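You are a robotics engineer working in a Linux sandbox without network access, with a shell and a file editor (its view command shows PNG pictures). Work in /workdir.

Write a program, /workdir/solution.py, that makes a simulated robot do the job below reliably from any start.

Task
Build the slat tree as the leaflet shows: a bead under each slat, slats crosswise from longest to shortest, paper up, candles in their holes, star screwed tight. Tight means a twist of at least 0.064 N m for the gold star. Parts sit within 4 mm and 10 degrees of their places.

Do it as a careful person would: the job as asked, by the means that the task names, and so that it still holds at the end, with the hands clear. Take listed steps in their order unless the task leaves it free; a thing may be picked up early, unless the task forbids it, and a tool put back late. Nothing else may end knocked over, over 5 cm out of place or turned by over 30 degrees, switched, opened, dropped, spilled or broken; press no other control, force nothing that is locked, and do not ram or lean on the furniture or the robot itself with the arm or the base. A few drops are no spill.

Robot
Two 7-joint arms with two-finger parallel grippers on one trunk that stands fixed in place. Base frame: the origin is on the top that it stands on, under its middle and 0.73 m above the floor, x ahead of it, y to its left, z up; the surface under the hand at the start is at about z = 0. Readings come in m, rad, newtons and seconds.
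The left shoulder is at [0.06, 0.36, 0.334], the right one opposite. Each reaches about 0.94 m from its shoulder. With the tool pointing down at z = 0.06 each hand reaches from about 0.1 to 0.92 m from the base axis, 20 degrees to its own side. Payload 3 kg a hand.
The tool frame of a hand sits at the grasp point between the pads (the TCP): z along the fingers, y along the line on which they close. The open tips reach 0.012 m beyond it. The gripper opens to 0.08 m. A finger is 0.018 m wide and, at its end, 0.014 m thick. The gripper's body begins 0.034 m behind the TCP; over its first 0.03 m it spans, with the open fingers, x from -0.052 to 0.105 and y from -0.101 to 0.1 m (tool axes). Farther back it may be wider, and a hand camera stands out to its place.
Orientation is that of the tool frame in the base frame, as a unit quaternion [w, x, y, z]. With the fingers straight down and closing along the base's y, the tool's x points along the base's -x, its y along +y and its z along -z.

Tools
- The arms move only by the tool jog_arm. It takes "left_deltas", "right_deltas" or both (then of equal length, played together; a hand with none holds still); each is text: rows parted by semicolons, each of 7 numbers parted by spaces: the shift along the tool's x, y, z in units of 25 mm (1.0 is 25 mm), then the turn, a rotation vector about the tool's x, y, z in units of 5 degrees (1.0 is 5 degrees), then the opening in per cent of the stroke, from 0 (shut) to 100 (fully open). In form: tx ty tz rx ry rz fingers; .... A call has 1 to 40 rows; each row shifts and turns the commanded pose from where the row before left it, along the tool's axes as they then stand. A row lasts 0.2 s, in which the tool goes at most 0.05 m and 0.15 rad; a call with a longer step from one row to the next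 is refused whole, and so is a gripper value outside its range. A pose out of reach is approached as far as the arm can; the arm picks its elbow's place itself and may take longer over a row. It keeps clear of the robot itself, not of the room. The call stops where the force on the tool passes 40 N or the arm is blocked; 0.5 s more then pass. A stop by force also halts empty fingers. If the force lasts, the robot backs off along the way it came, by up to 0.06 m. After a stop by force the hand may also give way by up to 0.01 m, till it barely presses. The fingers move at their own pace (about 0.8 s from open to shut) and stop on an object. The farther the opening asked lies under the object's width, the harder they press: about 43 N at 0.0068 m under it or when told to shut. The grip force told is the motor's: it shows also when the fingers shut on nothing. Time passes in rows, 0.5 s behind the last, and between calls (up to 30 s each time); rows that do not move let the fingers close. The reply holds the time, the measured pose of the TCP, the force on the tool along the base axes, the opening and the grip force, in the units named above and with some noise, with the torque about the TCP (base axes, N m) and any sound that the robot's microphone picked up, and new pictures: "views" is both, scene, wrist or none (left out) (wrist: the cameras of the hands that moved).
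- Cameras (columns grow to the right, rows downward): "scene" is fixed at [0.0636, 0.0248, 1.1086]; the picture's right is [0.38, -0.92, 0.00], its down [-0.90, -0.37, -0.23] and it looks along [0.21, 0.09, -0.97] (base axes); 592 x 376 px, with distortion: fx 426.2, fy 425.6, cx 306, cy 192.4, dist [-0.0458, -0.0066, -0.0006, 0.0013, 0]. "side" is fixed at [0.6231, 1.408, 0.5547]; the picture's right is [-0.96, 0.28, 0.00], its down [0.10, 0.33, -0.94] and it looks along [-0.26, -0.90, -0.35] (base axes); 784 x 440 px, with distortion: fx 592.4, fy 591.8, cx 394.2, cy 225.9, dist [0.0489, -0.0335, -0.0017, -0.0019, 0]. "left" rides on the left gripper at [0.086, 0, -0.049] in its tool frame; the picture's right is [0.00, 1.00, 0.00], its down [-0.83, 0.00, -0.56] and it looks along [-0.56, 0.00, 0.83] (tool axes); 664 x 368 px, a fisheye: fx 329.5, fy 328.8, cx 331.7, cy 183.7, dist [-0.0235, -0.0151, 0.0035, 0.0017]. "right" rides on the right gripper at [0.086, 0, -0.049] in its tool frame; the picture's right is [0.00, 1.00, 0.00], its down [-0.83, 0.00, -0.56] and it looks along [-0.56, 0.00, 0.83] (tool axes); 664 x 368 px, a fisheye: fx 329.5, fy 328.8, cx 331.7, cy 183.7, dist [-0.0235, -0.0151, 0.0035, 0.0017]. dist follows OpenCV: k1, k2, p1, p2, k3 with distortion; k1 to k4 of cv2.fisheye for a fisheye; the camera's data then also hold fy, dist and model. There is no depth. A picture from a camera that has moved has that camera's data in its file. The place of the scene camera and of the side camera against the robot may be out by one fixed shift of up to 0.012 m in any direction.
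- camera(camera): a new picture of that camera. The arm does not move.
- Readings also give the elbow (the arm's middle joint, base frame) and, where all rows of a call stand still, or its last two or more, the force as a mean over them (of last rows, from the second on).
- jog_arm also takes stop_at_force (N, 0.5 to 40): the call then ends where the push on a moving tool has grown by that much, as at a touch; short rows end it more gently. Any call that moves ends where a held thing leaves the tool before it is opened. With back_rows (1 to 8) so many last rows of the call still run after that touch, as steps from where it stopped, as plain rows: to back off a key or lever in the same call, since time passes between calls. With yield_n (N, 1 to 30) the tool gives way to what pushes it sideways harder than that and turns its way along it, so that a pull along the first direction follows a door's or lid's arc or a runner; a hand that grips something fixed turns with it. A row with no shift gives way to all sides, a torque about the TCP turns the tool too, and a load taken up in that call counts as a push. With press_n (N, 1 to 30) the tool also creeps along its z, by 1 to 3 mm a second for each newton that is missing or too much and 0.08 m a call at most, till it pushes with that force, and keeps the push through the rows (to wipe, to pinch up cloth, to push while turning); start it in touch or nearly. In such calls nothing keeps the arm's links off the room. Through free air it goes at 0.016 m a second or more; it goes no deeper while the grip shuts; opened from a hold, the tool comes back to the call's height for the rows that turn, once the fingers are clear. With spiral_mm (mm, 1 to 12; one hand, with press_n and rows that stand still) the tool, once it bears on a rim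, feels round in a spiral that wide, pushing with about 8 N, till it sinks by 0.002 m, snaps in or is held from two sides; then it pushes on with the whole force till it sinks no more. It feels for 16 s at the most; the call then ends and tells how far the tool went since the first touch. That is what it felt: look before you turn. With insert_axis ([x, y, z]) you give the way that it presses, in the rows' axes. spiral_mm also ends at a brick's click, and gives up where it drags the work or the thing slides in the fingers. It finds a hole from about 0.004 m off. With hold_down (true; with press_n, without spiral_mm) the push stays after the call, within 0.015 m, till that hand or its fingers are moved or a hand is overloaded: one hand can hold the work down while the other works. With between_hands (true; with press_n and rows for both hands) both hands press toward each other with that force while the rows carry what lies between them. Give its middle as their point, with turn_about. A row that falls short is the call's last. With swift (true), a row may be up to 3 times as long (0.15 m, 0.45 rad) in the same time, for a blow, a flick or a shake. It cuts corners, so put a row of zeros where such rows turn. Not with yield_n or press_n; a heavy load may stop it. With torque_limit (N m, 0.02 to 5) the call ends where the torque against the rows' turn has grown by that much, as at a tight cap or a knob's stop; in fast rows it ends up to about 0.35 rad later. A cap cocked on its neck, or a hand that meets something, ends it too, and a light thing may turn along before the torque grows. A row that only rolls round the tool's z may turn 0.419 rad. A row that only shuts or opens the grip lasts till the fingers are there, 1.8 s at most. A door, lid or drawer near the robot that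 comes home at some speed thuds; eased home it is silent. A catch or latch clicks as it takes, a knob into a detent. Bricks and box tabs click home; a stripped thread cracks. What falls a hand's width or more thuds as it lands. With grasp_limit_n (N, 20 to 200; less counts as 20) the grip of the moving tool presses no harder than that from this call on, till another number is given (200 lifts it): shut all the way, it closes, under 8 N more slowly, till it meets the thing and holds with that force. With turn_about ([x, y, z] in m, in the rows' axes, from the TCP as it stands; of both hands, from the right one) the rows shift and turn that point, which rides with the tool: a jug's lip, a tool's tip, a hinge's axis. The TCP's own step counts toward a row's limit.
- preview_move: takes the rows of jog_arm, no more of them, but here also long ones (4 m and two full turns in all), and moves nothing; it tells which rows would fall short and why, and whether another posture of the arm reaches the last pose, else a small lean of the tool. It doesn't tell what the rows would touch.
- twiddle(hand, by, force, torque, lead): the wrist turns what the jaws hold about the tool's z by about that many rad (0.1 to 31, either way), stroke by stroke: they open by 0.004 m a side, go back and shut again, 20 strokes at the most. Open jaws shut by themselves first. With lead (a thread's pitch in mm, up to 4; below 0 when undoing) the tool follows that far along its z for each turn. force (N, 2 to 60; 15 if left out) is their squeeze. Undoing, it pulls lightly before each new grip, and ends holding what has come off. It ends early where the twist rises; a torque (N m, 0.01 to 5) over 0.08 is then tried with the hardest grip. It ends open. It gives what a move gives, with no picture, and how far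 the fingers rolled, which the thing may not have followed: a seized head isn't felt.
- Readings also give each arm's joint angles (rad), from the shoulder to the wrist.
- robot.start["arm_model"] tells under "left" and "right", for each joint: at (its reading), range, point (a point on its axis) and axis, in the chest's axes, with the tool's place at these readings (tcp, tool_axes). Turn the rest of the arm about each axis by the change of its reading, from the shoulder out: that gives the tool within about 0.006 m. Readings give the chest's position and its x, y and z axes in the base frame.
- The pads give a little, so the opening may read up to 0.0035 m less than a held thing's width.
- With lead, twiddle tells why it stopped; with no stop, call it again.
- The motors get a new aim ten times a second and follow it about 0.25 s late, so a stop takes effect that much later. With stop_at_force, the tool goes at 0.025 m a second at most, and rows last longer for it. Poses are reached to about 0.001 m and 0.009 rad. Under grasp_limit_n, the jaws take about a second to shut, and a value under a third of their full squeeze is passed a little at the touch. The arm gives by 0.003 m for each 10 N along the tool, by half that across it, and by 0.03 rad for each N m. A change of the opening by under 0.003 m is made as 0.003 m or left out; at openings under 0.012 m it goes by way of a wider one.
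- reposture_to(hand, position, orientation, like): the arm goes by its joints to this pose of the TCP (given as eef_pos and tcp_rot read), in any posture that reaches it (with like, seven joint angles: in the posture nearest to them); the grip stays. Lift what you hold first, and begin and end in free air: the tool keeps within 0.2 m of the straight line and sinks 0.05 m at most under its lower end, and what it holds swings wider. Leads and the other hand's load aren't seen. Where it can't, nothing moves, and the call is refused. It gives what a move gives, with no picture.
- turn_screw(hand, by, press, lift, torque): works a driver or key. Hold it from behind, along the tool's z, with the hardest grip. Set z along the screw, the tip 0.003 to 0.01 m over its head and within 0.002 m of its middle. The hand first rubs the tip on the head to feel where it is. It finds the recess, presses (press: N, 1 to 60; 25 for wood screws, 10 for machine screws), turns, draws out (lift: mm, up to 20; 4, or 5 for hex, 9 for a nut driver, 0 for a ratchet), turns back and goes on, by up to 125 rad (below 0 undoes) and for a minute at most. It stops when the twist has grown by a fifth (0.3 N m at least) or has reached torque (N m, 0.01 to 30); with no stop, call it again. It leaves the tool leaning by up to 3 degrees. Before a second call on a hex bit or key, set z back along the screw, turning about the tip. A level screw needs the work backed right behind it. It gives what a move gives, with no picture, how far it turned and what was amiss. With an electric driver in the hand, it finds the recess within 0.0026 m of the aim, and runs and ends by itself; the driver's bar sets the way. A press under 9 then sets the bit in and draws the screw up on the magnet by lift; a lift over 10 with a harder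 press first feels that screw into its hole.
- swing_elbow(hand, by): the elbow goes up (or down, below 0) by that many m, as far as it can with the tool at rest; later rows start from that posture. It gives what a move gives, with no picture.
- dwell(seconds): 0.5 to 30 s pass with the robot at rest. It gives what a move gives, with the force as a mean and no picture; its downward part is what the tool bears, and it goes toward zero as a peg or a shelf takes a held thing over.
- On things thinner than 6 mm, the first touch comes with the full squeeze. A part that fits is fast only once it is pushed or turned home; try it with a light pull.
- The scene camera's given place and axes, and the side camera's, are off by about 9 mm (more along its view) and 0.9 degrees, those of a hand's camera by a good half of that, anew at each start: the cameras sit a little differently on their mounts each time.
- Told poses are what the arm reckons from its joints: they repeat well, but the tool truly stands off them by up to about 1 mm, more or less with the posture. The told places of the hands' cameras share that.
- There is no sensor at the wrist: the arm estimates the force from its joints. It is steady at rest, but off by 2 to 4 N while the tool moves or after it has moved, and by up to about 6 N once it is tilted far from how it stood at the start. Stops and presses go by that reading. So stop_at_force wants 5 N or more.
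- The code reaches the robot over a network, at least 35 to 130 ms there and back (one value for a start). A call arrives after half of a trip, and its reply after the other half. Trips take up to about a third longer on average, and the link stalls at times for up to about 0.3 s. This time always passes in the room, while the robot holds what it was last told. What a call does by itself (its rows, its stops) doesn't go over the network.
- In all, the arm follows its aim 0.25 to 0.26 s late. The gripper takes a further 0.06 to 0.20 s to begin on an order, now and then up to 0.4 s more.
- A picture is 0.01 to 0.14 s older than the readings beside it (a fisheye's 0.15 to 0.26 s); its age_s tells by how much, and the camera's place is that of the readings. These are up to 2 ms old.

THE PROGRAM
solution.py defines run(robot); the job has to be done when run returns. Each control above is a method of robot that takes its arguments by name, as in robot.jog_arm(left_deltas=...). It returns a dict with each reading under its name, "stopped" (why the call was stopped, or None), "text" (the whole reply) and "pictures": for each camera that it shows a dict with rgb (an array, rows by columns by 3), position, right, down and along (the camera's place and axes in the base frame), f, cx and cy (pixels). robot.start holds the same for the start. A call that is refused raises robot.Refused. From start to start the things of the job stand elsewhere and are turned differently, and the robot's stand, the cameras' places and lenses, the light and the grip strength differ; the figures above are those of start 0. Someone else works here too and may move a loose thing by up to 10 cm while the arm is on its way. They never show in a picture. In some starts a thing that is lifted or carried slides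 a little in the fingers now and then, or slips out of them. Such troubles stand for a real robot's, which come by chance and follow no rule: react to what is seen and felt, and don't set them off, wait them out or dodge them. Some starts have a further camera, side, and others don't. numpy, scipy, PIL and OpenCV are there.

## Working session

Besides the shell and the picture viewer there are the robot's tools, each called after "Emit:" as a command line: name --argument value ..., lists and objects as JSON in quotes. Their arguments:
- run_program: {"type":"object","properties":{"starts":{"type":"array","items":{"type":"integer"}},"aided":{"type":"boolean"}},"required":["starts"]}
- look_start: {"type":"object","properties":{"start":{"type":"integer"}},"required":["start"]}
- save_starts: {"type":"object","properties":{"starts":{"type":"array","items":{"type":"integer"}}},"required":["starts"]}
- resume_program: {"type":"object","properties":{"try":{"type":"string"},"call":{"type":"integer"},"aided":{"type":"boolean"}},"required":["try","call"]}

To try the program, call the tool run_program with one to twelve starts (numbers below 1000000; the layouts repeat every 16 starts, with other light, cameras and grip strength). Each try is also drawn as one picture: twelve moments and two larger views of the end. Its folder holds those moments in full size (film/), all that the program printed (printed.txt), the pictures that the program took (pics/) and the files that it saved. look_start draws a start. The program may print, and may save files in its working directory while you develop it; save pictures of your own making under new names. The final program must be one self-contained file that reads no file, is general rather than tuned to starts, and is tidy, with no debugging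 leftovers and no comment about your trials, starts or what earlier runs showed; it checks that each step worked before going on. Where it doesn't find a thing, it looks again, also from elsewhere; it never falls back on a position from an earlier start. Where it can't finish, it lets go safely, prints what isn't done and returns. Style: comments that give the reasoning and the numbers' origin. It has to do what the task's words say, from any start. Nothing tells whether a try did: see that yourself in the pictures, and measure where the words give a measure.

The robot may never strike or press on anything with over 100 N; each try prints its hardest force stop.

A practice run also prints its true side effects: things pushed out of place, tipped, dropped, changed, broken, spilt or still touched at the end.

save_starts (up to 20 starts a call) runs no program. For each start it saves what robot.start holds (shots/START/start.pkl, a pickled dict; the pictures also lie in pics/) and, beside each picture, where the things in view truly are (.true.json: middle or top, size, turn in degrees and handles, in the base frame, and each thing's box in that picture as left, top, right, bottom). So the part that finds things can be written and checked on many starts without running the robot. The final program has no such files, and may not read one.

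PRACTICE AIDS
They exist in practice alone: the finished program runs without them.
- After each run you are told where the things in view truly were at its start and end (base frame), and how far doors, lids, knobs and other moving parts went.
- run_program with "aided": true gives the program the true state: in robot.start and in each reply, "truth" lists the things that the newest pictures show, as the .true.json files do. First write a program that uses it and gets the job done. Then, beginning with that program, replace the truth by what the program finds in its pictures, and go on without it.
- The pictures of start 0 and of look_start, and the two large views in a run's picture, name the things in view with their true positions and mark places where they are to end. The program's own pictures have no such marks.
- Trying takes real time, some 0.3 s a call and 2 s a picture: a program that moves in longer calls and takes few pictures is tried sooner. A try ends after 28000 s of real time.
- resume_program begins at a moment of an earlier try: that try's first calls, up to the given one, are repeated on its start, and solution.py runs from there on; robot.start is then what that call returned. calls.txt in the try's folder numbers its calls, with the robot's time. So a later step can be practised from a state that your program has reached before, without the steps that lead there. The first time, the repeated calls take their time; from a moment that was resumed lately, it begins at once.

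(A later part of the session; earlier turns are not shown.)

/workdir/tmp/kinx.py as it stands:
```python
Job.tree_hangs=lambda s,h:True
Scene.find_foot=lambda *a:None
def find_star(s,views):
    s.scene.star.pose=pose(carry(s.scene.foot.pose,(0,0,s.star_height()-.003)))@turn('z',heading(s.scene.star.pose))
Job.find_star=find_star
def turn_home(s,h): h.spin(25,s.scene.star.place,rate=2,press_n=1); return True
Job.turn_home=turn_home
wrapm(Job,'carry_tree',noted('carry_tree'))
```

```bash
cd /workdir && cat src/80_job.py; cat tmp/dev.py; cat build.sh; cat tmp/x1.py
```

```text
# ---------------------------------------------------------------------------------------------
# The job
# ---------------------------------------------------------------------------------------------

class Job(Fetcher):
    def __init__(self, scene):
        super().__init__(scene)
        self.tight, self.troubles = False, 0
        self.home = None  # where the foot stood at first

    def undone(self):
        scene = self.scene
        return [text for text, left in ((f"{12 - len(scene.stack)} beads and slats aren't on the rod", len(scene.stack) < 12),
                                        (f"{6 - len(scene.lit)} candles aren't in their holes", len(scene.lit) < 6),
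                                        ("the star isn't screwed tight", not (self.tight and scene.star_is_on()))) if left]

    def step(self):
        """The next thing in the leaflet's order."""
        if self.home is None:
            self.home = self.scene.foot.pose
        if not self.scene.stack and not any(hand.load for hand in self.scene.hands):
            self.set_foot()
        if len(self.scene.stack) < 12:
            self.make_room()
            self.thread()
        elif len(self.scene.lit) < 6:
            self.add_candle()
        else:
            self.add_star()

    def watch(self, hand, target):
        """A picture from the other hand, across this hand's line of sight, along which one camera judges depth poorly."""
        watcher, sight = hand.other, heading(hand.pose)
        around = drum(0.115, (-0.02, 0.2), pose(hand.pose[:3, 3]))
        for yaw in sorted((sight + 90, sight - 90), key=lambda yaw: abs(wrap(yaw + 90 * watcher.side))):
            view = watcher.look_at(target, 0.26, yaw, -30, around)
            if view:
                return [view]
        return []

    def sight(self, hand, target, watched):
        """Measures the held thing and the tree in the same pictures, so that the arms' own errors drop out."""
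        scene, thing, views = self.scene, hand.load, [hand.look()]
        if not scene.find_held(hand, views):
            self.lay_aside(hand)
            raise Trouble(f"the {thing.name} has shifted in the fingers")
        scene.fit_tree(views)
        for view in self.watch(hand, target) if watched else ():
            view.camera = Camera(view.camera.correction.copy(), view.camera.tint)
            scene.fit_tree([*views, view], [([thing], pinched(hand.pose))], [(view.camera, leeway(2, 2, 0.2, 0.2))])
            hand.grip = inv(hand.pose) @ thing.pose

    # ----- the foot -----

    def holes_in_reach(self):
        """Whether a hand will get to each of the finished tree's holes, and stay 2 cm from the arms' columns."""
        scene, candle = self.scene, Candle()
        grasps = np.array([grasp.tool for grasp in candle.grasps() if candle.serves(grasp.tool)])
        solid = scene.obstacles([*scene.beads, *scene.slats, scene.star]) + scene.built() + grown(scene.stands(), 0.016)
        holes = [scene.seat(2 * scene.slats.index(slat) + 1) @ shift(x) for slat, x in scene.holes()]
        return all(any(next(hand.reaches(hole @ grasps, np.zeros(len(grasps)), fingers(0.011 + SPARE), 0.025 * UP, solid), None)
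                       for hand in scene.hands) for hole in holes)

    def carry_tree(self, hand, goal):
        """By rod or star, and only just off the board, so that nothing falls if it slips."""
        foot = self.scene.foot
        motion = shift(*goal[:2, 3]) @ turn("z", wrap(heading(goal) - heading(foot.pose), 180)) @ shift(*-foot.place[:2])
        down = motion @ hand.pose
        hand.move(shift(z=0.004) @ hand.pose, shift(z=0.004) @ down, down, step=0.004, degrees=4)
        for part in self.scene.tree():
            part.pose = motion @ part.pose

    def set_foot(self):
        """Where a column is too near for the candles, the tree is built a little aside, and set back at the end."""
        scene, foot, start = self.scene, self.scene.foot, self.scene.foot.pose
        for length, yaw in itertools.product((0.02, 0.03, 0.04), (0, -30, 30, -60, 60, -90, 90)) if not self.holes_in_reach() else ():
            goal = foot.pose = pose(carry(turn("z", yaw), (length, 0, 0))) @ self.home
            better = solid_gaps(foot.pose[None], foot.solid, scene.obstacles([foot]))[0] > 0.004 and self.holes_in_reach()
            foot.pose = start
            if better:
                hand, _ = self.seize(foot)
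                try:
                    self.carry_tree(hand, goal)
                finally:
                    hand.let_go(0.06)
                return scene.find_foot([hand.look()])

    # ----- beads and slats -----

    def make_room(self):
        """Before a slat goes on: lays aside what the slats would bar the hands from, by the time its turn comes."""
        scene, level = self.scene, len(self.scene.stack)
        if level % 2 == 0 or any(hand.load for hand in scene.hands):
            return
        for thing in scene.spare([*scene.beads, *scene.slats[level // 2 + 1:], scene.star]):
            if norm(thing.place - scene.foot.place) < 0.25:
                tree = scene.coming(thing)
                lifted = np.array([shift(z=z) @ thing.pose for z in np.arange(0, 0.08, 0.01)])
                if solid_gaps(lifted, thing.solid, tree).min() < 0 or not self.best_way(thing, solid=scene.obstacles([thing]) + tree):
                    self.lay_aside(self.pick_up(thing))

    def thread(self):
        """The rod's top meets the palm, so a part is let go some 3 cm down the rod, and slides the rest."""
        scene, level = self.scene, len(self.scene.stack)
        above = shift(z=max(BOARD + 0.18 - scene.seat(level)[2, 3], 0.003))
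        hand = self.fetch(scene.next_parts(), Errand(above @ scene.seat(level), 0.05))
        part, inward = hand.load, carry(inv(hand.pose), hand.arm.shoulder)
        aside = shift(y=np.copysign(0.045, -inward[1]))  # a held slat would hide the rod
        for attempt in range(3):
            hand.move(hand.pose @ aside)
            self.sight(hand, carry(scene.foot.pose, (0, 0, Foot.stud)), watched=attempt + self.troubles > 0)
            goal = above @ part.nearest(scene.seat(level)) @ inv(hand.grip)
            high = shift(z=0.05) @ goal
            hand.move(high)
            hand.move(goal, step=0.003, stop_at_force=6)
            if scene.on_rod(part, Foot.shoulder + 0.004):  # its underside is past the rod's end, even if it rubs
                break
            hand.move(high)
        else:
            raise hand.failed(hand.q, f"the {part.name} doesn't go onto the rod")
        hand.release()
        hand.move(high, high @ aside)
        part.pose = part.nearest(scene.seat(level))
        view = hand.look()
        scene.fit_tree([view])
        part.pose = part.nearest(scene.seat(level))
        if scene.confirm(part, [view], SEATED):
            scene.take_stock()
        if len(scene.stack) == level:
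            part.pose = None
            raise Trouble(f"the {part.name} didn't slide down to its place")

    # ----- candles -----

    def add_candle(self):
        """A hole takes the candle from 1.4 mm off. A miss isn't felt, it only tips the slat; the picture shows it."""
        scene = self.scene
        slat, x = next(hole for hole in scene.holes() if hole not in scene.lit)
        hand = self.fetch(scene.candles, Errand(slat.pose @ shift(x, 0, 0.001), 0.025))
        candle, high = hand.load, hand.pose

        def aim(height):
            return candle.nearest(pose(carry(slat.pose, (x, 0, height))) @ turn("z", heading(candle.pose))) @ inv(hand.grip)

        self.sight(hand, candle.place, watched=False)
        for attempt in range(4):
            hand.move(aim(0.013))
            self.sight(hand, candle.place, watched=attempt + self.troubles > 0)
            hand.move(aim(0.009), aim(0.001), step=0.003, stop_at_force=6)
            view = hand.look()
            fit([([slat], leeway(1, 1, (1, 3), 1, slat.pose))], [view], scene.known(), reach=16)
            if (inv(slat.pose) @ candle.pose)[2, 3] < 0.0035:
                break
            hand.move(shift(z=0.012) @ hand.pose)
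            scene.arrange()
        else:
            raise Trouble("the candle doesn't go into its hole")
        hand.let_go(high[2, 3] - hand.pose[2, 3])
        view = hand.look()
        scene.fit_tree([view])
        candle.pose = slat.pose @ shift(x)
        if scene.confirm(candle, [view], leeway(0.7, 2, 3, 1)):
            scene.take_stock()
        if (slat, x) not in scene.lit:
            candle.pose = None
            raise Trouble("the candle doesn't stand in its hole")

    # ----- the star -----

    def star_height(self):
        return (inv(self.scene.foot.pose) @ self.scene.star.pose)[2, 3]

    def tree_hangs(self, hand):
        """A light pull on the star: if the thread has caught, the tree comes up with it."""
        scene, parts = self.scene, self.scene.tree()
        scene.fit_tree([hand.look()])
        before, low = scene.foot.place[2], hand.pose
        hand.move(shift(z=0.007) @ low, step=0.004)
        lifted = hand.pose[2, 3] - low[2, 3]
        for part in parts:
            part.pose = shift(z=lifted / 2) @ part.pose
        fit([(parts, leeway(0.3, 5, 0.1, 0.3))], [hand.look()], scene.known(), reach=10)
        hangs = scene.foot.place[2] - before > lifted / 2
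        hand.move(low if hangs else shift(z=0.012) @ low, step=0.004)
        scene.arrange()
        return hangs

    def set_star_on(self):
        """The bore takes the stud from 1 mm off. If the pictures' aim keeps missing, it is tried all round that."""
        scene, star = self.scene, self.scene.star
        hand = self.fetch([star], Errand(scene.foot.pose @ shift(z=Foot.stud + 0.002), 0.03))
        for attempt in range(8):
            off = carry(turn("z", 120 * attempt + 60 * (attempt > 4)), (0.001 * (attempt > 1), 0, 0))

            def aim(height):
                return pose(carry(scene.foot.pose, (0, 0, Foot.stud + height)) + off) @ turn("z", heading(star.pose)) @ inv(hand.grip)

            hand.spin(-90 - hand.roll, star.place)
            hand.move(aim(0.012))
            self.sight(hand, carry(scene.foot.pose, (0, 0, Foot.stud)), watched=True)
            hand.other.park()
            hand.move(aim(0.008), aim(0.003), step=0.005)
            hand.move(aim(-0.005), step=0.001, stop_at_force=5)
            hand.spin(90 - hand.roll, star.place, rate=6, press_n=5)
            if self.tree_hangs(hand):
                return hand
        hand.move(aim(0.03))
        raise hand.failed(hand.q, "the star's thread doesn't catch")

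    def grip_star(self, hand):
        star = self.scene.star
        upright = pose(star.place) @ turn("z", heading(star.pose))
        grasp = min((grasp for grasp in star.grasps() if star.serves(grasp.tool)), key=lambda g: apart(upright @ g.tool, hand.pose)[1])
        hand.move(upright @ grasp.tool)
        if not hand.take(star, grasp):
            raise Trouble("the fingers missed the star")

    def find_star(self, views):
        """The star and the tree under it, in the same pictures."""
        scene, star = self.scene, self.scene.star
        star.pose = pose(carry(scene.foot.pose, (0, 0, self.star_height()))) @ turn("z", heading(star.pose))
        scene.fit_tree(views, [([star], leeway(0.3, 2, 0.5, 5))])
        if match([star], views, scene.known()).share < star.sure - 0.1:
            raise Trouble("the star isn't on the stud")

    def turn_home(self, hand):
        """One stroke in slow steps; tells whether the star has come to its seat, which is a hard stop.

        Pressed with 18 N the loose foot holds about 0.4 N m, so the wrist stops at 0.2: three times what
        "tight" asks for, and twice the wander of the torque's reading. A real stop comes again after a new grip.
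        """
        star, gently = self.scene.star, dict(press_n=18, torque_limit=0.2)
        while hand.roll < 85:
            if hand.spin(min(25, 90 - hand.roll), star.place, rate=2, **gently):
                hand.release()
                self.grip_star(hand)
                if hand.spin(10, star.place, rate=1, **gently):
                    return True
        return False

    def add_star(self):
        """Half turns, since the plate is the same after one; the pitch is 1 mm, and the last 2.5 mm go slowly."""
        scene, star = self.scene, self.scene.star
        hand = self.seize(star, Errand(star.pose, 0.03))[0] if scene.star_is_on() else self.set_star_on()
        try:
            for _ in range(24):
                hand.release(spare=0.056)  # wide enough to pass round the star's points
                views = [hand.look()]
                hand.spin(-90 - hand.roll, star.place)
                self.find_star([*views, hand.look()])
                if self.tight:
                    break
                self.grip_star(hand)
                if self.star_height() > Star.seat + 0.0025:
                    hand.spin(90 - hand.roll, star.place, press_n=6)
                else:
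                    self.tight = self.turn_home(hand)
            if not self.tight:
                raise Trouble("the star doesn't come to its seat")
            distance, degrees = apart(scene.foot.pose, scene.foot.nearest(self.home))
            if (distance > 0.003 or degrees > 4) and solid_gaps(self.home[None], scene.foot.solid, scene.obstacles(scene.tree()))[0] > 0:
                self.grip_star(hand)
                self.carry_tree(hand, self.home)
        finally:
            hand.let_go(0.05)


def run(robot):
    scene = Scene(robot)
    job, unsure = Job(scene), True
    while (unsure or job.undone()) and job.troubles < 6:
        try:
            if unsure:
                scene.survey()
                unsure = False
            else:
                job.step()
                job.troubles, unsure = 0, not job.undone()  # the finished tree gets a last look from all sides
        except (Trouble, robot.Refused) as trouble:
            print(f"Looking again: {trouble}")
            job.troubles, unsure = job.troubles + 1, True
    for hand in scene.hands:
        with contextlib.suppress(Trouble, robot.Refused):
            if hand.load:
                job.lay_aside(hand)
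            hand.park()
    print("Not done: " + "; ".join(job.undone()) if job.undone() else "The tree is built.")


# ===== dev wrapper =====
import pickle, time, traceback, os
np.set_printoptions(precision=1, suppress=True, linewidth=220)
D = dict(n=0, pend=[], t0=time.time(), truth=None, ck={})
def log(*a): print(*a, file=open('log.txt', 'a'))
def dump_state(sc, job=None):
    E = [sc.leaflet] + sc.everything; ix = lambda t: next(i for i, e in enumerate(E) if e is t)
    return dict(poses=[None if t.pose is None else t.pose.copy() for t in E], stack=[ix(t) for t in sc.stack], lit=[(ix(s), x, ix(c)) for (s, x), c in sc.lit.items()],
                cal=sc.calibrated, readings={k: v for k, v in sc.readings.items() if k not in ('pictures', 'text')},
                hands=[(h.opening, ix(h.load) if h.load else None, h.grip, h.width, h.camera.correction.copy(), h.camera.tint.copy()) for h in sc.hands],
                job={k: v for k, v in vars(job).items() if k != 'scene'} if job else {})
def load_state(sc, st):
    E = [sc.leaflet] + sc.everything
    for t, p in zip(E, st['poses']): t.pose = None if p is None else p.copy()
    sc.stack = [E[i] for i in st['stack']]; sc.lit = {(E[s], x): E[c] for s, x, c in st['lit']}; sc.calibrated = st['cal']; sc.readings = st['readings']
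    for h, (o, l, g, w, c, t) in zip(sc.hands, st['hands']):
        h.opening, h.load, h.grip, h.width = o, None if l is None else E[l], g, w; h.camera.correction[:] = c; h.camera.tint[:] = t
def flush():
    for rec, view in D['pend']:
        rec.update(after=dump_state(D['sc']), correction=view.camera.correction.copy(), blockers=view.blockers)
        pickle.dump(rec, open('v%04d.pkl' % rec['n'], 'wb'))
    D['pend'] = []
class Proxy:
    def __init__(s, r): s.r = r; s.start = r.start; s.Refused = r.Refused
    def __getattr__(s, m):
        def f(**k):
            flush(); D['n'] += 1
            try: r = getattr(s.r, m)(**k)
            except s.r.Refused as e: log('   #%d %s REFUSED %s' % (D['n'], m, str(e)[:150])); raise
            if m == 'camera': D['truth'] = r.get('truth'); log('   #%d camera %s' % (D['n'], k['camera']))
            elif m != 'dwell':
                h = k.get('hand') or ('left' if 'left_deltas' in k else 'right')
                log('   #%d %s %s t=%.0f' % (D['n'], m[:4], h[0], r['clock']), np.array(r[h + '_eef_pos']) * 1000, 'F', np.array(r[h + '_force']), 'Tz %.2f' % r[h + '_wrist_torque'][2], 'gap %.1f' % (r[h + '_finger_gap'] * 1000),
                    *['%s=%s' % (a[:5], b) for a, b in k.items() if a in ('stop_at_force', 'press_n', 'torque_limit')], ('STOP ' + r['stopped'][:110]) if r['stopped'] else '', r.get('heard') or '')
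            return r
        return f
def err(t):
    if not D['truth'] or t.pose is None: return ''
    key = t.name.split()[-1]; c = carry(t.pose, (0, 0, .0245 if key == 'candle' else 0))
    L = [x for x in D['truth'] if key in x['name'] and (key != 'slat' or abs(x['size'][0] - t.length) < .005)]
    if not L: return ''
    x = min(L, key=lambda x: norm(c - x['centre']))
    return 'ERR %s tilt %.0f/%s' % ((c - x['centre']) * 1000, angle(t.pose[:3, 2], UP), x['tilt']) + (' yaw %.1f' % wrap(heading(t.pose) - x['yaw'], 180) if key == 'slat' else '')
def wrapm(cls, name, after=None, before=None):
    g = getattr(cls, name)
    def f(s, *a, **k):
        if before: before(s, *a, **k)
        t = time.time(); r = g(s, *a, **k)
        if after: after(s, r, time.time() - t, *a, **k)
        return r
    setattr(cls, name, f)
_match = match
def match(*a, **k):
    r = _match(*a, **k); D['m'] = D.get('m', []) + [r]; return r
def shares(): m, D['m'] = D.get('m', []), []; return ' '.join('%.2f/%.2f' % x for x in m[:8]) + ('..%d' % len(m) if len(m) > 8 else '')
def told(s, r, dt, thing, *a, **k): log('     fit', thing.name, r, shares(), '' if thing.pose is None else '%s h%.1f' % (thing.place * 1000, heading(thing.pose)), err(thing))
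wrapm(Scene, 'choose', told, lambda *a, **k: shares()); wrapm(Scene, 'confirm', told, lambda *a, **k: shares())
def viewed(h, view, dt, p):
    q = {k: v for k, v in p.items() if k != 'rgb'}
    D['pend'].append((dict(n=D['n'], hand=h.name, pic=q, png=cv2.imencode('.png', p['rgb'][:, :, ::-1])[1], before=dump_state(h.scene), truth=D['truth']), view))
wrapm(Hand, 'view', viewed)
wrapm(Fetcher, 'best_way', lambda s, r, dt, thing, *a, **k: log('     way', thing.name, '%.1fs' % dt, r and '%s cost %.1f grasp %.1f lean %.0f yaw %.0f' % (r.hand.name, r.cost, r.grasp.cost, angle(-r.pick.tool[:3, 2], UP), heading(r.pick.tool @ turn('z', 180)))))
for _n in ('lay_aside', 'hand_over', 'unblock'): wrapm(Fetcher, _n, before=lambda s, *a, _n=_n, **k: log('  ==', _n))
wrapm(Scene, 'survey', lambda s, r, dt: log('  surveyed %.0fs missing' % dt, [t.name for t in s.missing()], len(s.stack), len(s.lit)))
def stepped(job):
    D['ck'][D['n']] = dump_state(job.scene, job); pickle.dump(D['ck'], open('ck.pkl', 'wb'))
    log('STEP', len(job.scene.stack), len(job.scene.lit), 'call', D['n'], 't=%.0f' % job.scene.readings['clock'], 'real %.0f cpu %.0f' % (time.time() - D['t0'], time.process_time()))
    if len(job.scene.stack) + len(job.scene.lit) >= STOP: raise SystemExit
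wrapm(Job, 'step', before=stepped)
def treed(s, r, dt, views, *a, **k):
    h = next((h for h in s.hands if h.load), None); x = ''
    if h: x = 'held-rod(tool) %s grip %s' % (h.pose[:3, :3].T @ ((h.load.place - carry(s.foot.pose, (0, 0, .2))) * [1000, 1000, 0]), (inv(h.pose) @ h.load.pose)[:3, 3] * 1000)
    if s.star_is_on(): x += ' star %s' % ((inv(s.foot.pose) @ s.star.pose)[:3, 3] * 1000) + ' h%.0f' % heading(s.star.pose)
    log('     tree', len(views), shares(), s.foot.place * 1000, 'h%.1f tilt %.2f' % (heading(s.foot.pose), angle(s.foot.pose[:3, 2], UP)), x)
wrapm(Scene, 'fit_tree', treed, lambda *a, **k: shares())
wrapm(Hand, 'move', lambda h, r, dt, *g, **k: g and log('       off', (h.pose[:3, 3] - g[-1][:3, 3]) * 1000, '%.1f' % apart(h.pose, g[-1])[1], 'roll %.0f' % h.roll))
def camlog(s, *a, **k): log('     cams', *[np.r_[h.camera.correction[:3, 3] * 1000, np.degrees(rotvec(h.camera.correction)) * 10] for h in s.hands], s.foot.place * 1000)
wrapm(Scene, 'calibrate_closely', camlog, camlog)
_sight = Job.sight
Job.sight = lambda s, hand, target, watched: _sight(s, hand, target, watched or WATCH)
WATCH = os.path.exists('/workdir/tmp/WATCH')
_ti = Trouble.__init__
Trouble.__init__ = lambda s, m: (log('  TROUBLE', m), _ti(s, m))[1]
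_si = Scene.__init__
def _sinit(s, robot):
    _si(s, robot); D['sc'] = s
    if RESUME:
        st = pickle.load(open('/workdir/runs/%s/ck.pkl' % RESUME[0], 'rb'))[RESUME[1]]; load_state(s, st); D['n'] = RESUME[1]
        def skip(*a): del s.survey
        s.survey = skip
Scene.__init__ = _sinit
_run = run
def run(robot):
    if 'arm_model' not in robot.start: robot.start.update({k: v for k, v in pickle.load(open('/workdir/shots/0/start.pkl', 'rb')).items() if k != 'pictures'})
    try: _run(Proxy(robot))
    except SystemExit: pass
    except Exception: log(traceback.format_exc()); print('CRASH', traceback.format_exc()[-600:])
    flush(); log('END real %.0f cpu %.0f calls %d' % (time.time() - D['t0'], time.process_time(), D['n']))
#!/bin/bash
# build.sh            -> final ; build.sh dev [STOP] [run call]
cd /workdir; cat src/*.py > solution.py
if [ "$1" = dev ]; then cat tmp/dev.py >> solution.py; echo "STOP = ${2:-99}" >> solution.py
 if [ -n "$3" ]; then echo "RESUME = ('$(basename runs/$3*)', $4)" >> solution.py; else echo "RESUME = None" >> solution.py; fi; fi
python -c "import ast;ast.parse(open('solution.py').read())"
def tlog(sc,hand,slat,x,tag):
    sc.call('dwell',seconds=1.0); F=np.array(sc.readings[hand.name+'_force']); v=hand.look()
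    p=carry(slat.pose,(x,0,.02)); C=[t for t in D['truth'] if 'candle' in t['name'] and norm(np.array(t['centre'])-p)<.035]
    S=[t for t in D['truth'] if 'slat' in t['name'] and abs(t['size'][0]-slat.length)<.005]
    log('X',tag,'F',F,'held z %.1f'%(1000*(inv(slat.pose)@hand.pose@hand.grip)[2,3]),[(t['centre'],t['tilt'],t['foot_top_z'][0]) for t in C],[(t['centre'],t['tilt'],t['yaw'],t['foot_top_z']) for t in S])
def exper(job):
    sc=job.scene
    for k,(slat,x) in enumerate(sc.holes()[:4]):
        hand=job.fetch(sc.candles,Errand(slat.pose@shift(x,0,.001),.025)); c=hand.load; high=hand.pose
        aim=lambda z:c.nearest(pose(carry(slat.pose,(x,0,z)))@turn('z',heading(c.pose)))@inv(hand.grip)
        v=hand.look(); fit([([c],leeway((.3,1.5),.5,.3,.3,hand.pose))],[v],sc.known()); hand.grip=inv(hand.pose)@c.pose; sc.fit_tree([v])
        hand.move(aim(.012)); tlog(sc,hand,slat,x,'%d above'%k)
        hand.move(aim(.004),step=.003); tlog(sc,hand,slat,x,'in')
        if k%2==0:
            for z in (1,-2,-5,-8,-11,-14,-17):
                hand.move(aim(z/1000),step=.002,stop_at_force=8); tlog(sc,hand,slat,x,'push %d'%z)
            hand.move(aim(-.003),step=.002); tlog(sc,hand,slat,x,'back')
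        else:
            hand.move(aim(-.003),step=.002,stop_at_force=8); tlog(sc,hand,slat,x,'push')
            for a in (12,-24,24,-24,12):
                hand.spin(a,c.place,rate=4); tlog(sc,hand,slat,x,'twist %d'%a)
        hand.release(); tlog(sc,hand,slat,x,'open'); hand.move(shift(z=high[2,3]-hand.pose[2,3])@hand.pose); tlog(sc,hand,slat,x,'up')
        sc.lit[slat,x]=c; sc.arrange()
    raise SystemExit
Job.step=exper
```

```bash
cd /workdir && ls runs | tail -12; grep '^X' runs/033*/log.txt | cut -c1-220; cat tmp/lg.sh; cat tmp/ev.py; cat tmp/ed.py
```

```text
030_start187
030_start204
030_start221
030_start238
030_start255
030_start51
031_start136
032_start16
032_start19
032_start24
032_start29
033_start16
X 0 above F [-1.3  1.3  0.6] held z 12.0 [([0.358, 0.129, 0.103], 0, 0.078)] [([0.359, 0.23, 0.066], 0, -91.0, [0.06, 0.072])]
X in F [ 0.1 -0.1  0.6] held z 4.4 [([0.357, 0.129, 0.095], 1, 0.07)] [([0.359, 0.23, 0.066], 0, -91.0, [0.06, 0.072])]
X push 1 F [ 0.4 -2.   2.2] held z 0.8 [([0.358, 0.129, 0.091], 0, 0.067)] [([0.359, 0.231, 0.066], 2, -90.0, [0.056, 0.077])]
X push -2 F [ 0.1 -2.3  2. ] held z -2.3 [([0.358, 0.129, 0.088], 0, 0.064)] [([0.359, 0.23, 0.067], 4, -90.0, [0.053, 0.08])]
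X push -5 F [-0.2 -2.6  2.1] held z -4.1 [([0.358, 0.129, 0.086], 0, 0.062)] [([0.359, 0.231, 0.067], 5, -90.0, [0.051, 0.082])]
X push -8 F [ 0.5 -2.8  2.2] held z -8.2 [([0.358, 0.129, 0.082], 1, 0.058)] [([0.358, 0.231, 0.067], 7, -90.0, [0.048, 0.086])]
X push -11 F [ 2.6 -1.3  3.5] held z -10.0 [([0.357, 0.129, 0.08], 1, 0.056)] [([0.358, 0.231, 0.067], 7, -90.0, [0.047, 0.087])]
X push -14 F [ 1.9 -3.   3.5] held z -13.4 [([0.358, 0.13, 0.077], 2, 0.052)] [([0.358, 0.231, 0.067], 8, -90.0, [0.046, 0.089])]
X push -17 F [ 0.6 -1.5  7.4] held z -15.9 [([0.358, 0.129, 0.075], 0, 0.051)] [([0.358, 0.231, 0.068], 9, -90.0, [0.044, 0.091])]
X back F [-0.4  0.7 -1.9] held z -6.5 [([0.356, 0.129, 0.085], 1, 0.06)] [([0.358, 0.231, 0.066], 2, -91.0, [0.056, 0.077])]
X open F [-0.4  1.6 -2.4] held z -6.5 [([0.356, 0.13, 0.088], 3, 0.063)] [([0.358, 0.231, 0.066], 0, -91.0, [0.06, 0.072])]
X up F [ 0.1  1.7 -2.2] held z 26.1 [([0.356, 0.13, 0.088], 3, 0.063)] [([0.358, 0.231, 0.066], 0, -91.0, [0.06, 0.072])]
X 1 above F [-0.8 -1.1  0.5] held z 12.1 [([0.36, 0.333, 0.103], 1, 0.078)] [([0.358, 0.231, 0.066], 0, -91.0, [0.06, 0.072])]
X in F [-1.5 -1.3  0.1] held z 4.3 [([0.36, 0.332, 0.095], 0, 0.071)] [([0.358, 0.23, 0.066], 0, -91.0, [0.06, 0.072])]
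X push F [0.  0.5 1.7] held z -3.1 [([0.36, 0.333, 0.088], 0, 0.063)] [([0.358, 0.231, 0.067], 3, -91.0, [0.054, 0.079])]
X twist 12 F [-0.8  2.9  0.8] held z -2.9 [([0.36, 0.332, 0.088], 0, 0.064)] [([0.359, 0.231, 0.066], 2, -91.0, [0.056, 0.077])]
X twist -24 F [-0.3 -0.3  2.1] held z -3.2 [([0.361, 0.332, 0.088], 0, 0.063)] [([0.358, 0.231, 0.066], 2, -91.0, [0.057, 0.076])]
X twist 24 F [-1.   2.1  2.5] held z -3.3 [([0.361, 0.332, 0.088], 0, 0.063)] [([0.359, 0.23, 0.066], 1, -91.0, [0.058, 0.074])]
X twist -24 F [-0.6 -0.7  0.6] held z -3.0 [([0.36, 0.332, 0.088], 0, 0.063)] [([0.359, 0.23, 0.066], 1, -91.0, [0.059, 0.073])]
X twist 12 F [-0.5 -0.8  0.8] held z -2.7 [([0.361, 0.332, 0.088], 0, 0.064)] [([0.358, 0.23, 0.066], 0, -91.0, [0.059, 0.073])]
X open F [-0.7 -1.1  0.4] held z -2.8 [([0.361, 0.332, 0.088], 0, 0.064)] [([0.358, 0.23, 0.066], 0, -91.0, [0.059, 0.072])]
X up F [ 0.7 -0.5  0.1] held z 25.6 [([0.361, 0.332, 0.088], 0, 0.064)] [([0.358, 0.23, 0.066], 0, -91.0, [0.059, 0.072])]
X 2 above F [ 1.7 -0.3  1.6] held z 11.7 [([0.272, 0.231, 0.13], 0, 0.105)] [([0.358, 0.23, 0.093], 0, 0.0, [0.087, 0.099])]
X in F [1.1 0.5 1.9] held z 3.9 [([0.272, 0.23, 0.122], 0, 0.098)] [([0.358, 0.23, 0.093], 0, 0.0, [0.087, 0.099])]
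X push 1 F [0.5 0.4 1. ] held z 0.6 [([0.272, 0.231, 0.119], 0, 0.094)] [([0.359, 0.23, 0.093], 0, -1.0, [0.086, 0.1])]
X push -2 F [-2.  -0.5  3.3] held z -1.0 [([0.272, 0.231, 0.117], 0, 0.093)] [([0.359, 0.231, 0.093], 2, 0.0, [0.084, 0.102])]
X push -5 F [-2.4 -1.3  3.8] held z -4.9 [([0.272, 0.231, 0.113], 0, 0.089)] [([0.359, 0.231, 0.094], 5, 0.0, [0.079, 0.108])]
X push -8 F [-1.2 -1.5  2.9] held z -8.3 [([0.273, 0.231, 0.11], 3, 0.085)] [([0.359, 0.231, 0.094], 7, 0.0, [0.077, 0.111])]
X push -11 F [ 1.4 -1.1  4.7] held z -10.5 [([0.273, 0.231, 0.108], 3, 0.083)] [([0.359, 0.231, 0.094], 7, 0.0, [0.076, 0.112])]
X push -14 F [3.5 0.5 6.8] held z -12.5 [([0.272, 0.23, 0.105], 2, 0.081)] [([0.358, 0.231, 0.094], 8, 0.0, [0.075, 0.114])]
X push -17 F [ 1.  -0.8  9. ] held z -16.6 [([0.271, 0.231, 0.102], 2, 0.077)] [([0.358, 0.23, 0.095], 9, -1.0, [0.073, 0.116])]
X back F [-3.2 -1.1 -0.1] held z -6.9 [([0.272, 0.23, 0.112], 1, 0.087)] [([0.358, 0.23, 0.093], 1, 0.0, [0.085, 0.101])]
X open F [ 0.9 -0.5  1.2] held z -6.1 [([0.271, 0.23, 0.112], 1, 0.087)] [([0.358, 0.23, 0.093], 1, 0.0, [0.085, 0.101])]
X up F [ 1.1 -1.  -0.3] held z 24.9 [([0.271, 0.23, 0.112], 1, 0.087)] [([0.358, 0.23, 0.093], 1, 0.0, [0.085, 0.101])]
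X 3 above F [-1.4 -0.8  0.9] held z 11.9 [([0.445, 0.23, 0.131], 0, 0.106)] [([0.358, 0.23, 0.093], 1, 0.0, [0.085, 0.101])]
X in F [-0.8  0.5  0.6] held z 4.1 [([0.444, 0.23, 0.123], 0, 0.099)] [([0.358, 0.23, 0.093], 0, 0.0, [0.086, 0.099])]
X push F [-0.3 -1.2  1. ] held z -3.5 [([0.445, 0.23, 0.115], 0, 0.091)] [([0.358, 0.23, 0.093], 4, 0.0, [0.081, 0.106])]
X twist 12 F [-0.8 -1.3  2.3] held z -2.9 [([0.445, 0.23, 0.116], 0, 0.091)] [([0.358, 0.23, 0.093], 3, 0.0, [0.082, 0.105])]
X twist -24 F [-0.7 -1.1  2.2] held z -3.2 [([0.445, 0.23, 0.116], 1, 0.091)] [([0.358, 0.23, 0.093], 3, 0.0, [0.082, 0.104])]
X twist 24 F [-2.2 -1.5  1.5] held z -2.7 [([0.445, 0.23, 0.116], 0, 0.092)] [([0.358, 0.23, 0.093], 2, 0.0, [0.083, 0.103])]
X twist -24 F [-1.  -1.1  1.1] held z -3.0 [([0.445, 0.23, 0.116], 0, 0.091)] [([0.358, 0.23, 0.093], 2, 0.0, [0.083, 0.103])]
X twist 12 F [-1.3 -2.2  0. ] held z -3.8 [([0.445, 0.23, 0.115], 0, 0.091)] [([0.358, 0.23, 0.093], 3, 0.0, [0.083, 0.104])]
X open F [-1.4 -2.4 -0.3] held z -3.9 [([0.444, 0.23, 0.118], 2, 0.094)] [([0.358, 0.23, 0.093], 0, 0.0, [0.086, 0.099])]
X up F [-2.  -1.6 -1.9] held z 25.4 [([0.444, 0.23, 0.118], 2, 0.094)] [([0.358, 0.23, 0.093], 0, 0.0, [0.086, 0.099])]
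#!/bin/bash
# lg.sh run from to : compact log between call numbers
awk -v a=$2 -v b=$3 '/^   #/{n=substr($1,2)+0} n>=a && n<=b' /workdir/runs/$1/log.txt | grep -v -e "  off" -e " camera " | sed -E 's/ +/ /g; s/\[ /[/g; s/ \]/]/g; s/ t=[0-9]+//; s/held-rod\(tool\) \[[^]]*\] //; s/ Tz -?[0-9.]+//' | cut -c1-${4:-150}
# ev.py run : when do free candles appear at odd places (truth)
import sys,glob,pickle,numpy as np
for run in sys.argv[1:]:
    seen=[]; print('==',run)
    for f in sorted(glob.glob('/workdir/runs/%s*/v*.pkl'%run)):
        d=pickle.load(open(f,'rb')); st=d['before']
        held=[st['poses'][h[1]][:3,3] for h in st['hands'] if h[1] is not None]
        for x in d['truth'] or []:
            c=np.array(x['centre'])
            if 'candle' in x['name'] and not any(np.linalg.norm(c-p)<.035 for p in held) and abs(c[2]-.034)>.001 and not any(np.linalg.norm(c-s)<.0025 for s in seen):
                seen.append(c); print(d['n'],(c*1000).astype(int),x['tilt'],end=' | ')
    print()
def sub(f,a,b):
    import glob
    f=glob.glob('/workdir/src/%s*'%f)[0] if len(f)==2 else f
    s=open(f).read(); assert s.count(a)==1,(f,s.count(a),a); open(f,'w').write(s.replace(a,b))
def between(f,a,z,b):
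    import glob
    f=glob.glob('/workdir/src/%s*'%f)[0] if len(f)==2 else f
    s=open(f).read(); assert s.count(a)==1,(f,s.count(a),a); i=s.index(a); j=s.index(z,i+1) if z else len(s); open(f,'w').write(s[:i]+b+s[j:])
```

```bash
cd /workdir && cat tmp/v.py tmp/show.py tmp/c1.py; cat tmp/kin.py; cat tmp/kall.sh
```

```text
import glob,pickle,json,time,sys
exec(''.join(open(f).read() for f in sorted(glob.glob('/workdir/src/*.py'))))
np.set_printoptions(precision=2,suppress=True,linewidth=200)
class FakeRobot:
    class Refused(Exception): pass
    def __init__(s,layout=0): s.start=pickle.load(open('/workdir/shots/%d/start.pkl'%layout,'rb'))
_p=FakeRobot().start
MOUNT=inv(pose(_p['left_eef_pos'],Rotation.from_quat(np.roll(_p['left_tcp_rot'],-1)).as_matrix()))@pose(_p['pictures']['left']['position'],Rotation.from_matrix(np.array([_p['pictures']['left'][k] for k in('right','down','along')]).T).as_matrix())
def loadview(sc,f,gap=.08):
    d=pickle.load(open(f,'rb')); (k,p),=d['pictures'].items(); h=sc.hands[k=='right']
    C=pose(p['position'],Rotation.from_matrix(np.array([p['right'],p['down'],p['along']]).T).as_matrix())
    T=C@inv(MOUNT); r={}
    for hh,TT,q in ((h,T,h.arm.postures(T[None])[0][0,0]),(h.other,h.other.arm.tools(h.other.rest[None])[0],h.other.rest)):
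        r.update({hh.name+'_eef_pos':TT[:3,3],hh.name+'_tcp_rot':np.roll(Rotation.from_matrix(TT[:3,:3]).as_quat(),1),hh.name+'_finger_gap':gap,hh.name+'_joint angles':q})
    sc.readings=r; v=h.view(p); v.rgb=p['rgb']; v.d=d; v.name=f.split('/')[-1][:-4]; v.hand=h; return v
def draw(view,things,others=(),z=2,crop=None):
    im=cv2.resize(view.rgb[:,:,::-1],None,fx=z,fy=z,interpolation=cv2.INTER_CUBIC); P=[]
    for t in things:
        m=marks(t,view,others); o=edges(m,view,4); ok=np.abs(o)<1.2+.0005*norm(m.slopes,axis=1); P+=list(m.pixels)
        for p,g in zip(m.pixels,ok): cv2.circle(im,tuple(((p+.5)*z*16-8).astype(int)),16,(255,255,0) if g else (255,0,255),-1,cv2.LINE_AA,4)
    if crop:
        c=(np.min(P,0)+np.max(P,0))/2*z if P else np.array([300,200])*z; im=cv2.getRectSubPix(im,crop,tuple(map(float,c)))
    cv2.putText(im,view.name,(5,15),0,.5,(0,255,255)); return im
def sheet(ims,cols,out='/workdir/tmp/a.png'):
    while len(ims)%cols: ims.append(0*ims[0])
    cv2.imwrite(out,np.vstack([np.hstack(ims[i:i+cols]) for i in range(0,len(ims),cols)]))
def truth(layout):
    seen={}
    for f in glob.glob(f'/workdir/shots/{layout}/pics/*.true.json'):
        for t in json.load(open(f))['things']: seen[(t['name'],tuple(t.get('centre',t.get('top',[]))))]=t
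    return list(seen.values())
NAMES={'longest':0,'extra long':1,'long':2,'medium':3,'short':4,'shortest':5}
def truethings(layout):
    B,S,C=[],[],[]
    for t in truth(layout):
        c=np.array(t['centre']); n=t['name']
        if 'bead' in n: x=Bead(pose(c)); B.append(x)
        elif 'slat' in n: x=Slat(t['size'][0],pose(c)@turn('z',t['yaw'])); S.append(x)
        elif 'candle' in n: x=Candle(pose(c-[0,0,.0245])); C.append(x)
        x.true=t
    return B,sorted(S,key=lambda s:-s.length),sorted(C,key=lambda s:-s.place[1])
def survey(s):
    sc=Scene(FakeRobot(s%16)); return sc,{n:loadview(sc,f'/workdir/runs/026_start{s}/{n}.pkl') for n in 'L0 R0 L1 L2 L3 L4 R1 R2 R3 R4'.split()}
def cams(sc): return ' '.join(str(np.r_[h.camera.correction[:3,3]*1000,np.degrees(rotvec(h.camera.correction))]) for h in sc.hands)
def residuals(t,views,others,reach=4):
    R=[]
    for v in views:
        m=marks(t,v,others); o=edges(m,v,reach); P=carry(inv(t.pose),m.points); n=unit(m.slopes)@t.pose[:3,:3]
        R.append(np.c_[P*1000,n,o,o/norm(m.slopes,axis=1)*1000,m.weights.sum(1)>1])
    return np.concatenate(R)
def rep(name,R,**sel):
    print(name,*['| %s n%d f%.2f %.2fpx %.2fmm sd%.2f'%(k,m.sum(),np.isfinite(R[m,6]).mean(),np.nanmedian(R[m,6]),np.nanmedian(R[m,7]),1.48*np.nanmedian(np.abs(R[m,6]-np.nanmedian(R[m,6])))) for k,m in sel.items() if m.sum()>3])
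def close(f,gap=.044):
    sc=Scene(FakeRobot(0)); w=pickle.load(open('/workdir/tmp/W.pkl','rb'))[0]
    for h,c in zip(sc.hands,w['cal']): h.camera.correction[:]=c
    v=loadview(sc,f'/workdir/runs/{f[:3]}_start0/{f[4:]}.pkl',gap); T=[]
    for n,p in v.d.get('things',[]):
        T.append(Slat(int(n.split()[0])/1000,p) if 'slat' in n else dict(bead=Bead,foot=Foot,rack=Rack,candle=Candle,star=Star)[n](p))
    return v,T
def rect(v,T,xs,ys,z,res=.0001):
    x,y=np.meshgrid(np.arange(*xs,res),np.arange(*ys,res)); return np.uint8(np.clip(v.read(v.project(carry(T,np.dstack([x,y,0*x+z]))))*150,0,255))[:,:,::-1].copy()
def tune(build,x0,cases,rounds=6,reach=4):
    """cases: (thing, leeway, views, others). joint GN on dims (mm) + poses"""
    x=np.array(x0,float); base=[c[0].pose.copy() for c in cases]
    for it in range(rounds):
        rows=[];miss=[];n=len(x)+6*len(cases); prior=np.zeros(n); pr=np.zeros(n); pr[:len(x)]=1/1.5**2; prior[:len(x)]=x-x0
        for i,(t,lw,views,oth) in enumerate(cases):
            sl=slice(len(x)+6*i,len(x)+6*i+6); pr[sl]=1/np.diag(lw)**2; prior[sl]=np.r_[t.place-base[i][:3,3],rotvec(t.pose@inv(base[i]))]
            for v in views:
                t.outlines=build(*x/1000); m=marks(t,v,oth); o=edges(m,v,reach if it>1 else 2*reach); g=np.isfinite(o)
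                if g.sum()<3: continue
                J=np.zeros((len(o),n)); J[:,sl]=np.c_[m.slopes,np.cross(m.points-t.place,m.slopes)]
                for k in range(len(x)):
                    y=x.copy(); y[k]+=.02; t.outlines=build(*y/1000); m2=marks(t,v,oth)
                    if not len(m2.pixels): continue
                    j=norm(m.pixels[:,None]-m2.pixels,axis=2).argmin(1); d=((m2.pixels[j]-m.pixels)*m.normals).sum(1); J[:,k]=np.where(norm(m2.pixels[j]-m.pixels,axis=1)<.4,d/.02,0)
                rows.append(J[g]); miss.append(o[g])
        J=np.concatenate(rows); r=np.concatenate(miss); step=np.zeros(n)
        for s in (4,2,1,1):
            Wt=J.T/(1+((r-J@step)/s)**2)**2; H=Wt@J+np.diag(pr); step=np.linalg.solve(H,Wt@r-pr*prior)
        x+=step[:len(x)]
        for i,(t,*_) in enumerate(cases): P=pose(t.place); t.pose=P@twist(step[len(x)+6*i:][:6])@inv(P)@t.pose; t.outlines=build(*x/1000)
    print(x,'+-',np.sqrt(np.diag(inv(H))[:len(x)]),'mad %.2f'%np.median(abs(r))); 
    for c,b in zip(cases,base): print('   ',c[2][0].name,(c[0].place-b[:3,3])*1000,'%.1f'%apart(c[0].pose,b)[1],'%.2f'%match([c[0]],c[2],c[3]).share)
    return x
_dev=open('/workdir/tmp/dev.py').read(); exec(_dev[_dev.index('def dump_state'):_dev.index('def flush')])
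def rec(run,n,when='after',sc=None):
    """recorded view -> scene, view"""
    d=pickle.load(open(glob.glob('/workdir/runs/%s*/v%04d.pkl'%(run,n))[0],'rb')); own=sc is None; sc=sc or Scene(FakeRobot(0))
    if own: load_state(sc,d[when])
    p=dict(d['pic'],rgb=cv2.imdecode(d['png'],1)[:,:,::-1].copy()); h=sc.hands[d['hand']=='right']
    v=View(p,h.camera,d['blockers']); v.rgb=p['rgb']; v.name='%s/%d'%(run,n); v.hand=h; v.d=d; v.truth=d['truth']; return sc,v
def recs(run): return sorted(int(f[-8:-4]) for f in glob.glob('/workdir/runs/%s*/v*.pkl'%run))
def tru(v,t):
    key=t.name.split()[-1]; c=carry(t.pose,(0,0,.0245 if key=='candle' else 0))
    L=[x for x in v.truth if key in x['name'] and (key!='slat' or abs(x['size'][0]-t.length)<.005)]
    x=min(L,key=lambda x:norm(c-x['centre'])); return c-x['centre'],x
def ckpt(run,n):
    sc=Scene(FakeRobot(0)); load_state(sc,pickle.load(open(glob.glob('/workdir/runs/%s*/ck.pkl'%run)[0],'rb'))[n]); return sc
# show.py run n n n ... : overlays (after fits)
exec(open('/workdir/tmp/v.py').read())
ims=[]
for n in sys.argv[2:]:
    sc,v=rec(sys.argv[1],int(n.strip('b')),'before' if 'b' in n else 'after'); ims.append(draw(v,sc.known()[1:],sc.known(),z=1.5 if len(sys.argv)>3 else 2))
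sheet(ims,2 if len(ims)>1 else 1)
exec(open('/workdir/tmp/v.py').read())
np.set_printoptions(precision=1,suppress=True,linewidth=200,sign="+",floatmode="fixed")
def cases(runs):
    for run in runs:
        nominal=None; first=False
        for n in recs(run):
            r=pickle.load(open(glob.glob('/workdir/runs/%s*/v%04d.pkl'%(run,n))[0],'rb')); st=r['before']
            held=[i for i,h in enumerate(st['hands']) if h[1] is not None and h[1]>=16]
            if not held: nominal=None; continue
            i=held[0]
            if nominal is None: nominal=st['hands'][i][2].copy(); k=0
            if r['hand']!=('left','right')[i] or len(st['stack'])<12: continue
            k+=1
            if k<=2: yield run,n,i,nominal,k
def truerel(sc,v,h):
    c=h.load; cen=carry(c.pose,(0,0,.0245)); L=[x for x in v.truth if 'candle' in x['name']]
    x=min(L,key=lambda x:norm(cen-x['centre']),default=None)
    if x is None or norm(cen-x['centre'])>.008: return None
    slat,hx=min(sc.holes(),key=lambda o:norm(carry(o[0].pose,(o[1],0,0))-c.place))
    S=[y for y in v.truth if 'slat' in y['name'] and abs(y['size'][0]-slat.length)<.005]
    if not S or norm(carry(slat.pose,(hx,0,0))-c.place)>.04: return None
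    ax=np.mean([y['centre'][:2] for y in v.truth if norm(np.array(y['centre'][:2])-sc.foot.place[:2])<.004],axis=0)
    T=pose(np.r_[ax,S[0]['centre'][2]])@turn('z',heading(slat.pose)+wrap(S[0]['yaw']-heading(slat.pose),180))
    return slat,hx,carry(T,(hx,0,0)),np.array(x['centre']),x['tilt']
if __name__=='__main__':
  for run,n,i,nom,k in cases(['032_start%d'%s for s in (16,19,24,29)]):
    sc,v=rec(run,n,'before'); h=sc.hands[i]; t=truerel(sc,v,h)
    if not t: continue
    slat,hx,th,tc,tilt=t; d=unit((h.load.place-v.pose[:3,3])*[1,1,0]); B=np.array([d,np.cross(UP,d),UP])
    cen=lambda:carry(h.load.pose,(0,0,.0245)); out=[]
    h.load.pose=h.pose@nom; out.append(B@(cen()-tc)*1000); t0=angle(h.load.pose[:3,2],UP)
    for sp in (leeway((2,.5),2,(1,.7),1,h.pose),pinched(h.pose)):
        h.load.pose=h.pose@nom; fit([([h.load],sp)],[v],sc.known()); out.append(B@(cen()-tc)*1000)
    try: sc.fit_tree([v])
    except Trouble: continue
    print(run[-2:],n,k,'lean %.0f'%angle(-h.pose[:3,2],UP),'tilt %.0f/%d'%(t0,tilt),'nom/tight/loose',*out,'hole',B@(carry(slat.pose,(hx,0,0))-th)*1000)
# kinematic dry run of the job with perfect vision:  kin.py [-v] layouts...
exec(open('/workdir/tmp/layouts.py').read())
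import types,traceback
VERB='-v' in sys.argv; OUT=[]
def say(*a):
    OUT.append(' '.join(map(str,a)))
    if VERB: print(*a,flush=True)
class Kin:
    class Refused(Exception): pass
    def __init__(s,sc): s.w=max(h.width*bool(h.load) for h in sc.hands)-.001; s.sc=sc; s.t=0; s.start=sc.robot.start; s.last=None
    def check(s,h,q,what):
        sc=s.sc; T=h.arm.tools(q); skip=[t for t in sc.known() if solid_gaps(T,fingers(0),t.body()).min()<.002 or t is s.last]
        solid=sc.obstacles(skip)+moved(h.other.pose,PALM)
        g=[solid_gaps(T,PALM,sc.obstacles()+sc.ground()+h.arm.stand+moved(h.other.pose,PALM)).min(),h.arm_gaps(q,fingers(h.gap),solid,h.other.q).min()+.01,solid_gaps(T,fingers(h.gap),solid).min()]
        if h.load: g.append(solid_gaps(T,moved(h.grip,h.load.solid),sc.obstacles([sc.foot,sc.rack]+sc.stack*(not isinstance(h.load,(Slat,Bead))))).min()+.002)
        if min(g)<0: say('   HIT',what,h.name,np.array(g)*1000,T[-1,:3,3])
    def reposture_to(s,hand,position,orientation,like):
        h=s.sc.hands[hand=='right']; q=np.array(like); s.t+=.8+1.4*np.abs(q-h.q).max(); place(h,q); return s.ret()
    def jog_arm(s,views=None,**k):
        for h in s.sc.hands:
            rows=k.get(h.name+'_deltas')
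            if not rows: continue
            rows=np.array([r.split() for r in rows.split(';')],float); T=h.pose; q=h.q[None]; Q=[]
            if len(rows)>40: say('   ROWS',len(rows))
            for r in rows:
                if norm(r[3:6])*np.radians(5)>(.419 if norm(r[[0,1,2,3,4]])<1e-4 else .15) or norm(r[:3])>2: say('   LONGROW',r); break
            for r in rows:
                T=T@twist(np.r_[r[:3]*.025,np.radians(r[3:6]*5)]); q,ok=h.arm.solve(q,T[None],rounds=6); Q.append(q[0])
            if not ok[0]: say('   SHORT',h.name,'%.0fmm'%(1000*apart(h.arm.tools(q)[0],T)[0]),sys._getframe(3).f_code.co_name,T[:3,3])
            s.check(h,np.array(Q),'jog'); place(h,q[0]); s.t+=.55+.2*len(rows); s.sc.readings[h.name+'_finger_gap']=max(rows[-1,6]*.0008,s.w if h.load or s.taking else 0)
        return s.ret()
    def dwell(s,seconds): s.t+=seconds+.3; return s.ret()
    def ret(s): s.sc.readings['stopped']=None; return s.sc.readings
Kin.w=0; Kin.taking=False
def wrapm(cls,name,f):
    g=getattr(cls,name); setattr(cls,name,lambda s,*a,**k:f(g,s,*a,**k))
def take(g,h,thing,grasp):
    r=h.scene.robot; r.w=grasp.width-.001; r.taking=True; r.last=thing; x=g(h,thing,grasp); r.taking=False
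    say('  take',thing.name,h.name[0],'lean %.0f'%angle(-h.pose[:3,2],UP),'cost %.1f'%grasp.cost); return x
wrapm(Hand,'take',take)
Hand.look=lambda h:(h.scene.call('dwell',seconds=1),types.SimpleNamespace(blockers=[],camera=h.camera))[1]
Scene.find_again=lambda *a:None; Scene.find_held=lambda *a:True; Scene.confirm=lambda *a,**k:True
Scene.fit_tree=lambda s,*a,**k:s.arrange()
def fit(*a,**k): pass
def noted(name):
    def f(g,s,*a,**k):
        t=time.time(); say('  ==',name,*[getattr(x,'load',x).name for x in a if isinstance(x,(Hand,Thing))]); return g(s,*a,**k)
    return f
for n in ('hand_over','drag'): wrapm(Fetcher,n,noted(n))
def lay(g,s,h,*a,**k):
    t=h.load; g(s,h,*a,**k); low=min(carry(t.pose,o.points)[:,2].min() for o in t.outlines); t.pose=shift(z=BOARD-low)@t.pose; say('  == laid',t.name,(t.place-s.scene.leaflet.place)*1000)
wrapm(Fetcher,'lay_aside',lay)
def watch(g,s,*a,**k):
    r=g(s,*a,**k)
    if not r: say('   NOWATCH')
    return r
wrapm(Job,'watch',watch)
if '-w' in sys.argv: wrapm(Job,'sight',lambda g,s,h,t,watched:g(s,h,t,True))
if os.path.exists('/workdir/tmp/kinx.py'): exec(open('/workdir/tmp/kinx.py').read())
def dry(l,sc=None):
    del OUT[:]; sc=sc or layout(l); sc.robot=Kin(sc); job=Job(sc); t0=time.process_time()
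    try:
        while job.undone():
            say('STEP',len(sc.stack),len(sc.lit),'cpu %.0f'%(time.process_time()-t0)); job.step()
        for h in sc.hands: h.park()
    except Trouble as e: say('  TROUBLE at',len(sc.stack),len(sc.lit),e); pickle.dump(dump_state(sc),open('/workdir/tmp/stuck%d.pkl'%l,'wb'))
    except Exception: say('  CRASH',traceback.format_exc()[-700:])
    print(l,'t=%.0f cpu=%.0f'%(sc.robot.t,time.process_time()-t0),'|'.join(' '.join(x.split()) for x in OUT if not x.startswith('STEP') and not (x.startswith('  take') and float(x.split()[-1])<4)),flush=True)
def stuck(l):
    sc=Scene(FakeRobot(l)); load_state(sc,pickle.load(open('/workdir/tmp/stuck%d.pkl'%l,'rb'))); return sc
if __name__=='__main__' and sys.argv[0].endswith('kin.py'):
    for l in [int(a) for a in sys.argv[1:] if a[0]!='-']: dry(l)
#!/bin/bash
cd /workdir; export OMP_NUM_THREADS=1 OPENBLAS_NUM_THREADS=1
o=""; L=""; for a in "$@"; do case $a in -*) o="$o $a";; *) L="$L $a";; esac; done
echo ${L:-$(seq 0 15)} | tr ' ' '\n' | xargs -P2 -n1 python tmp/kin.py $o | sort -n
```

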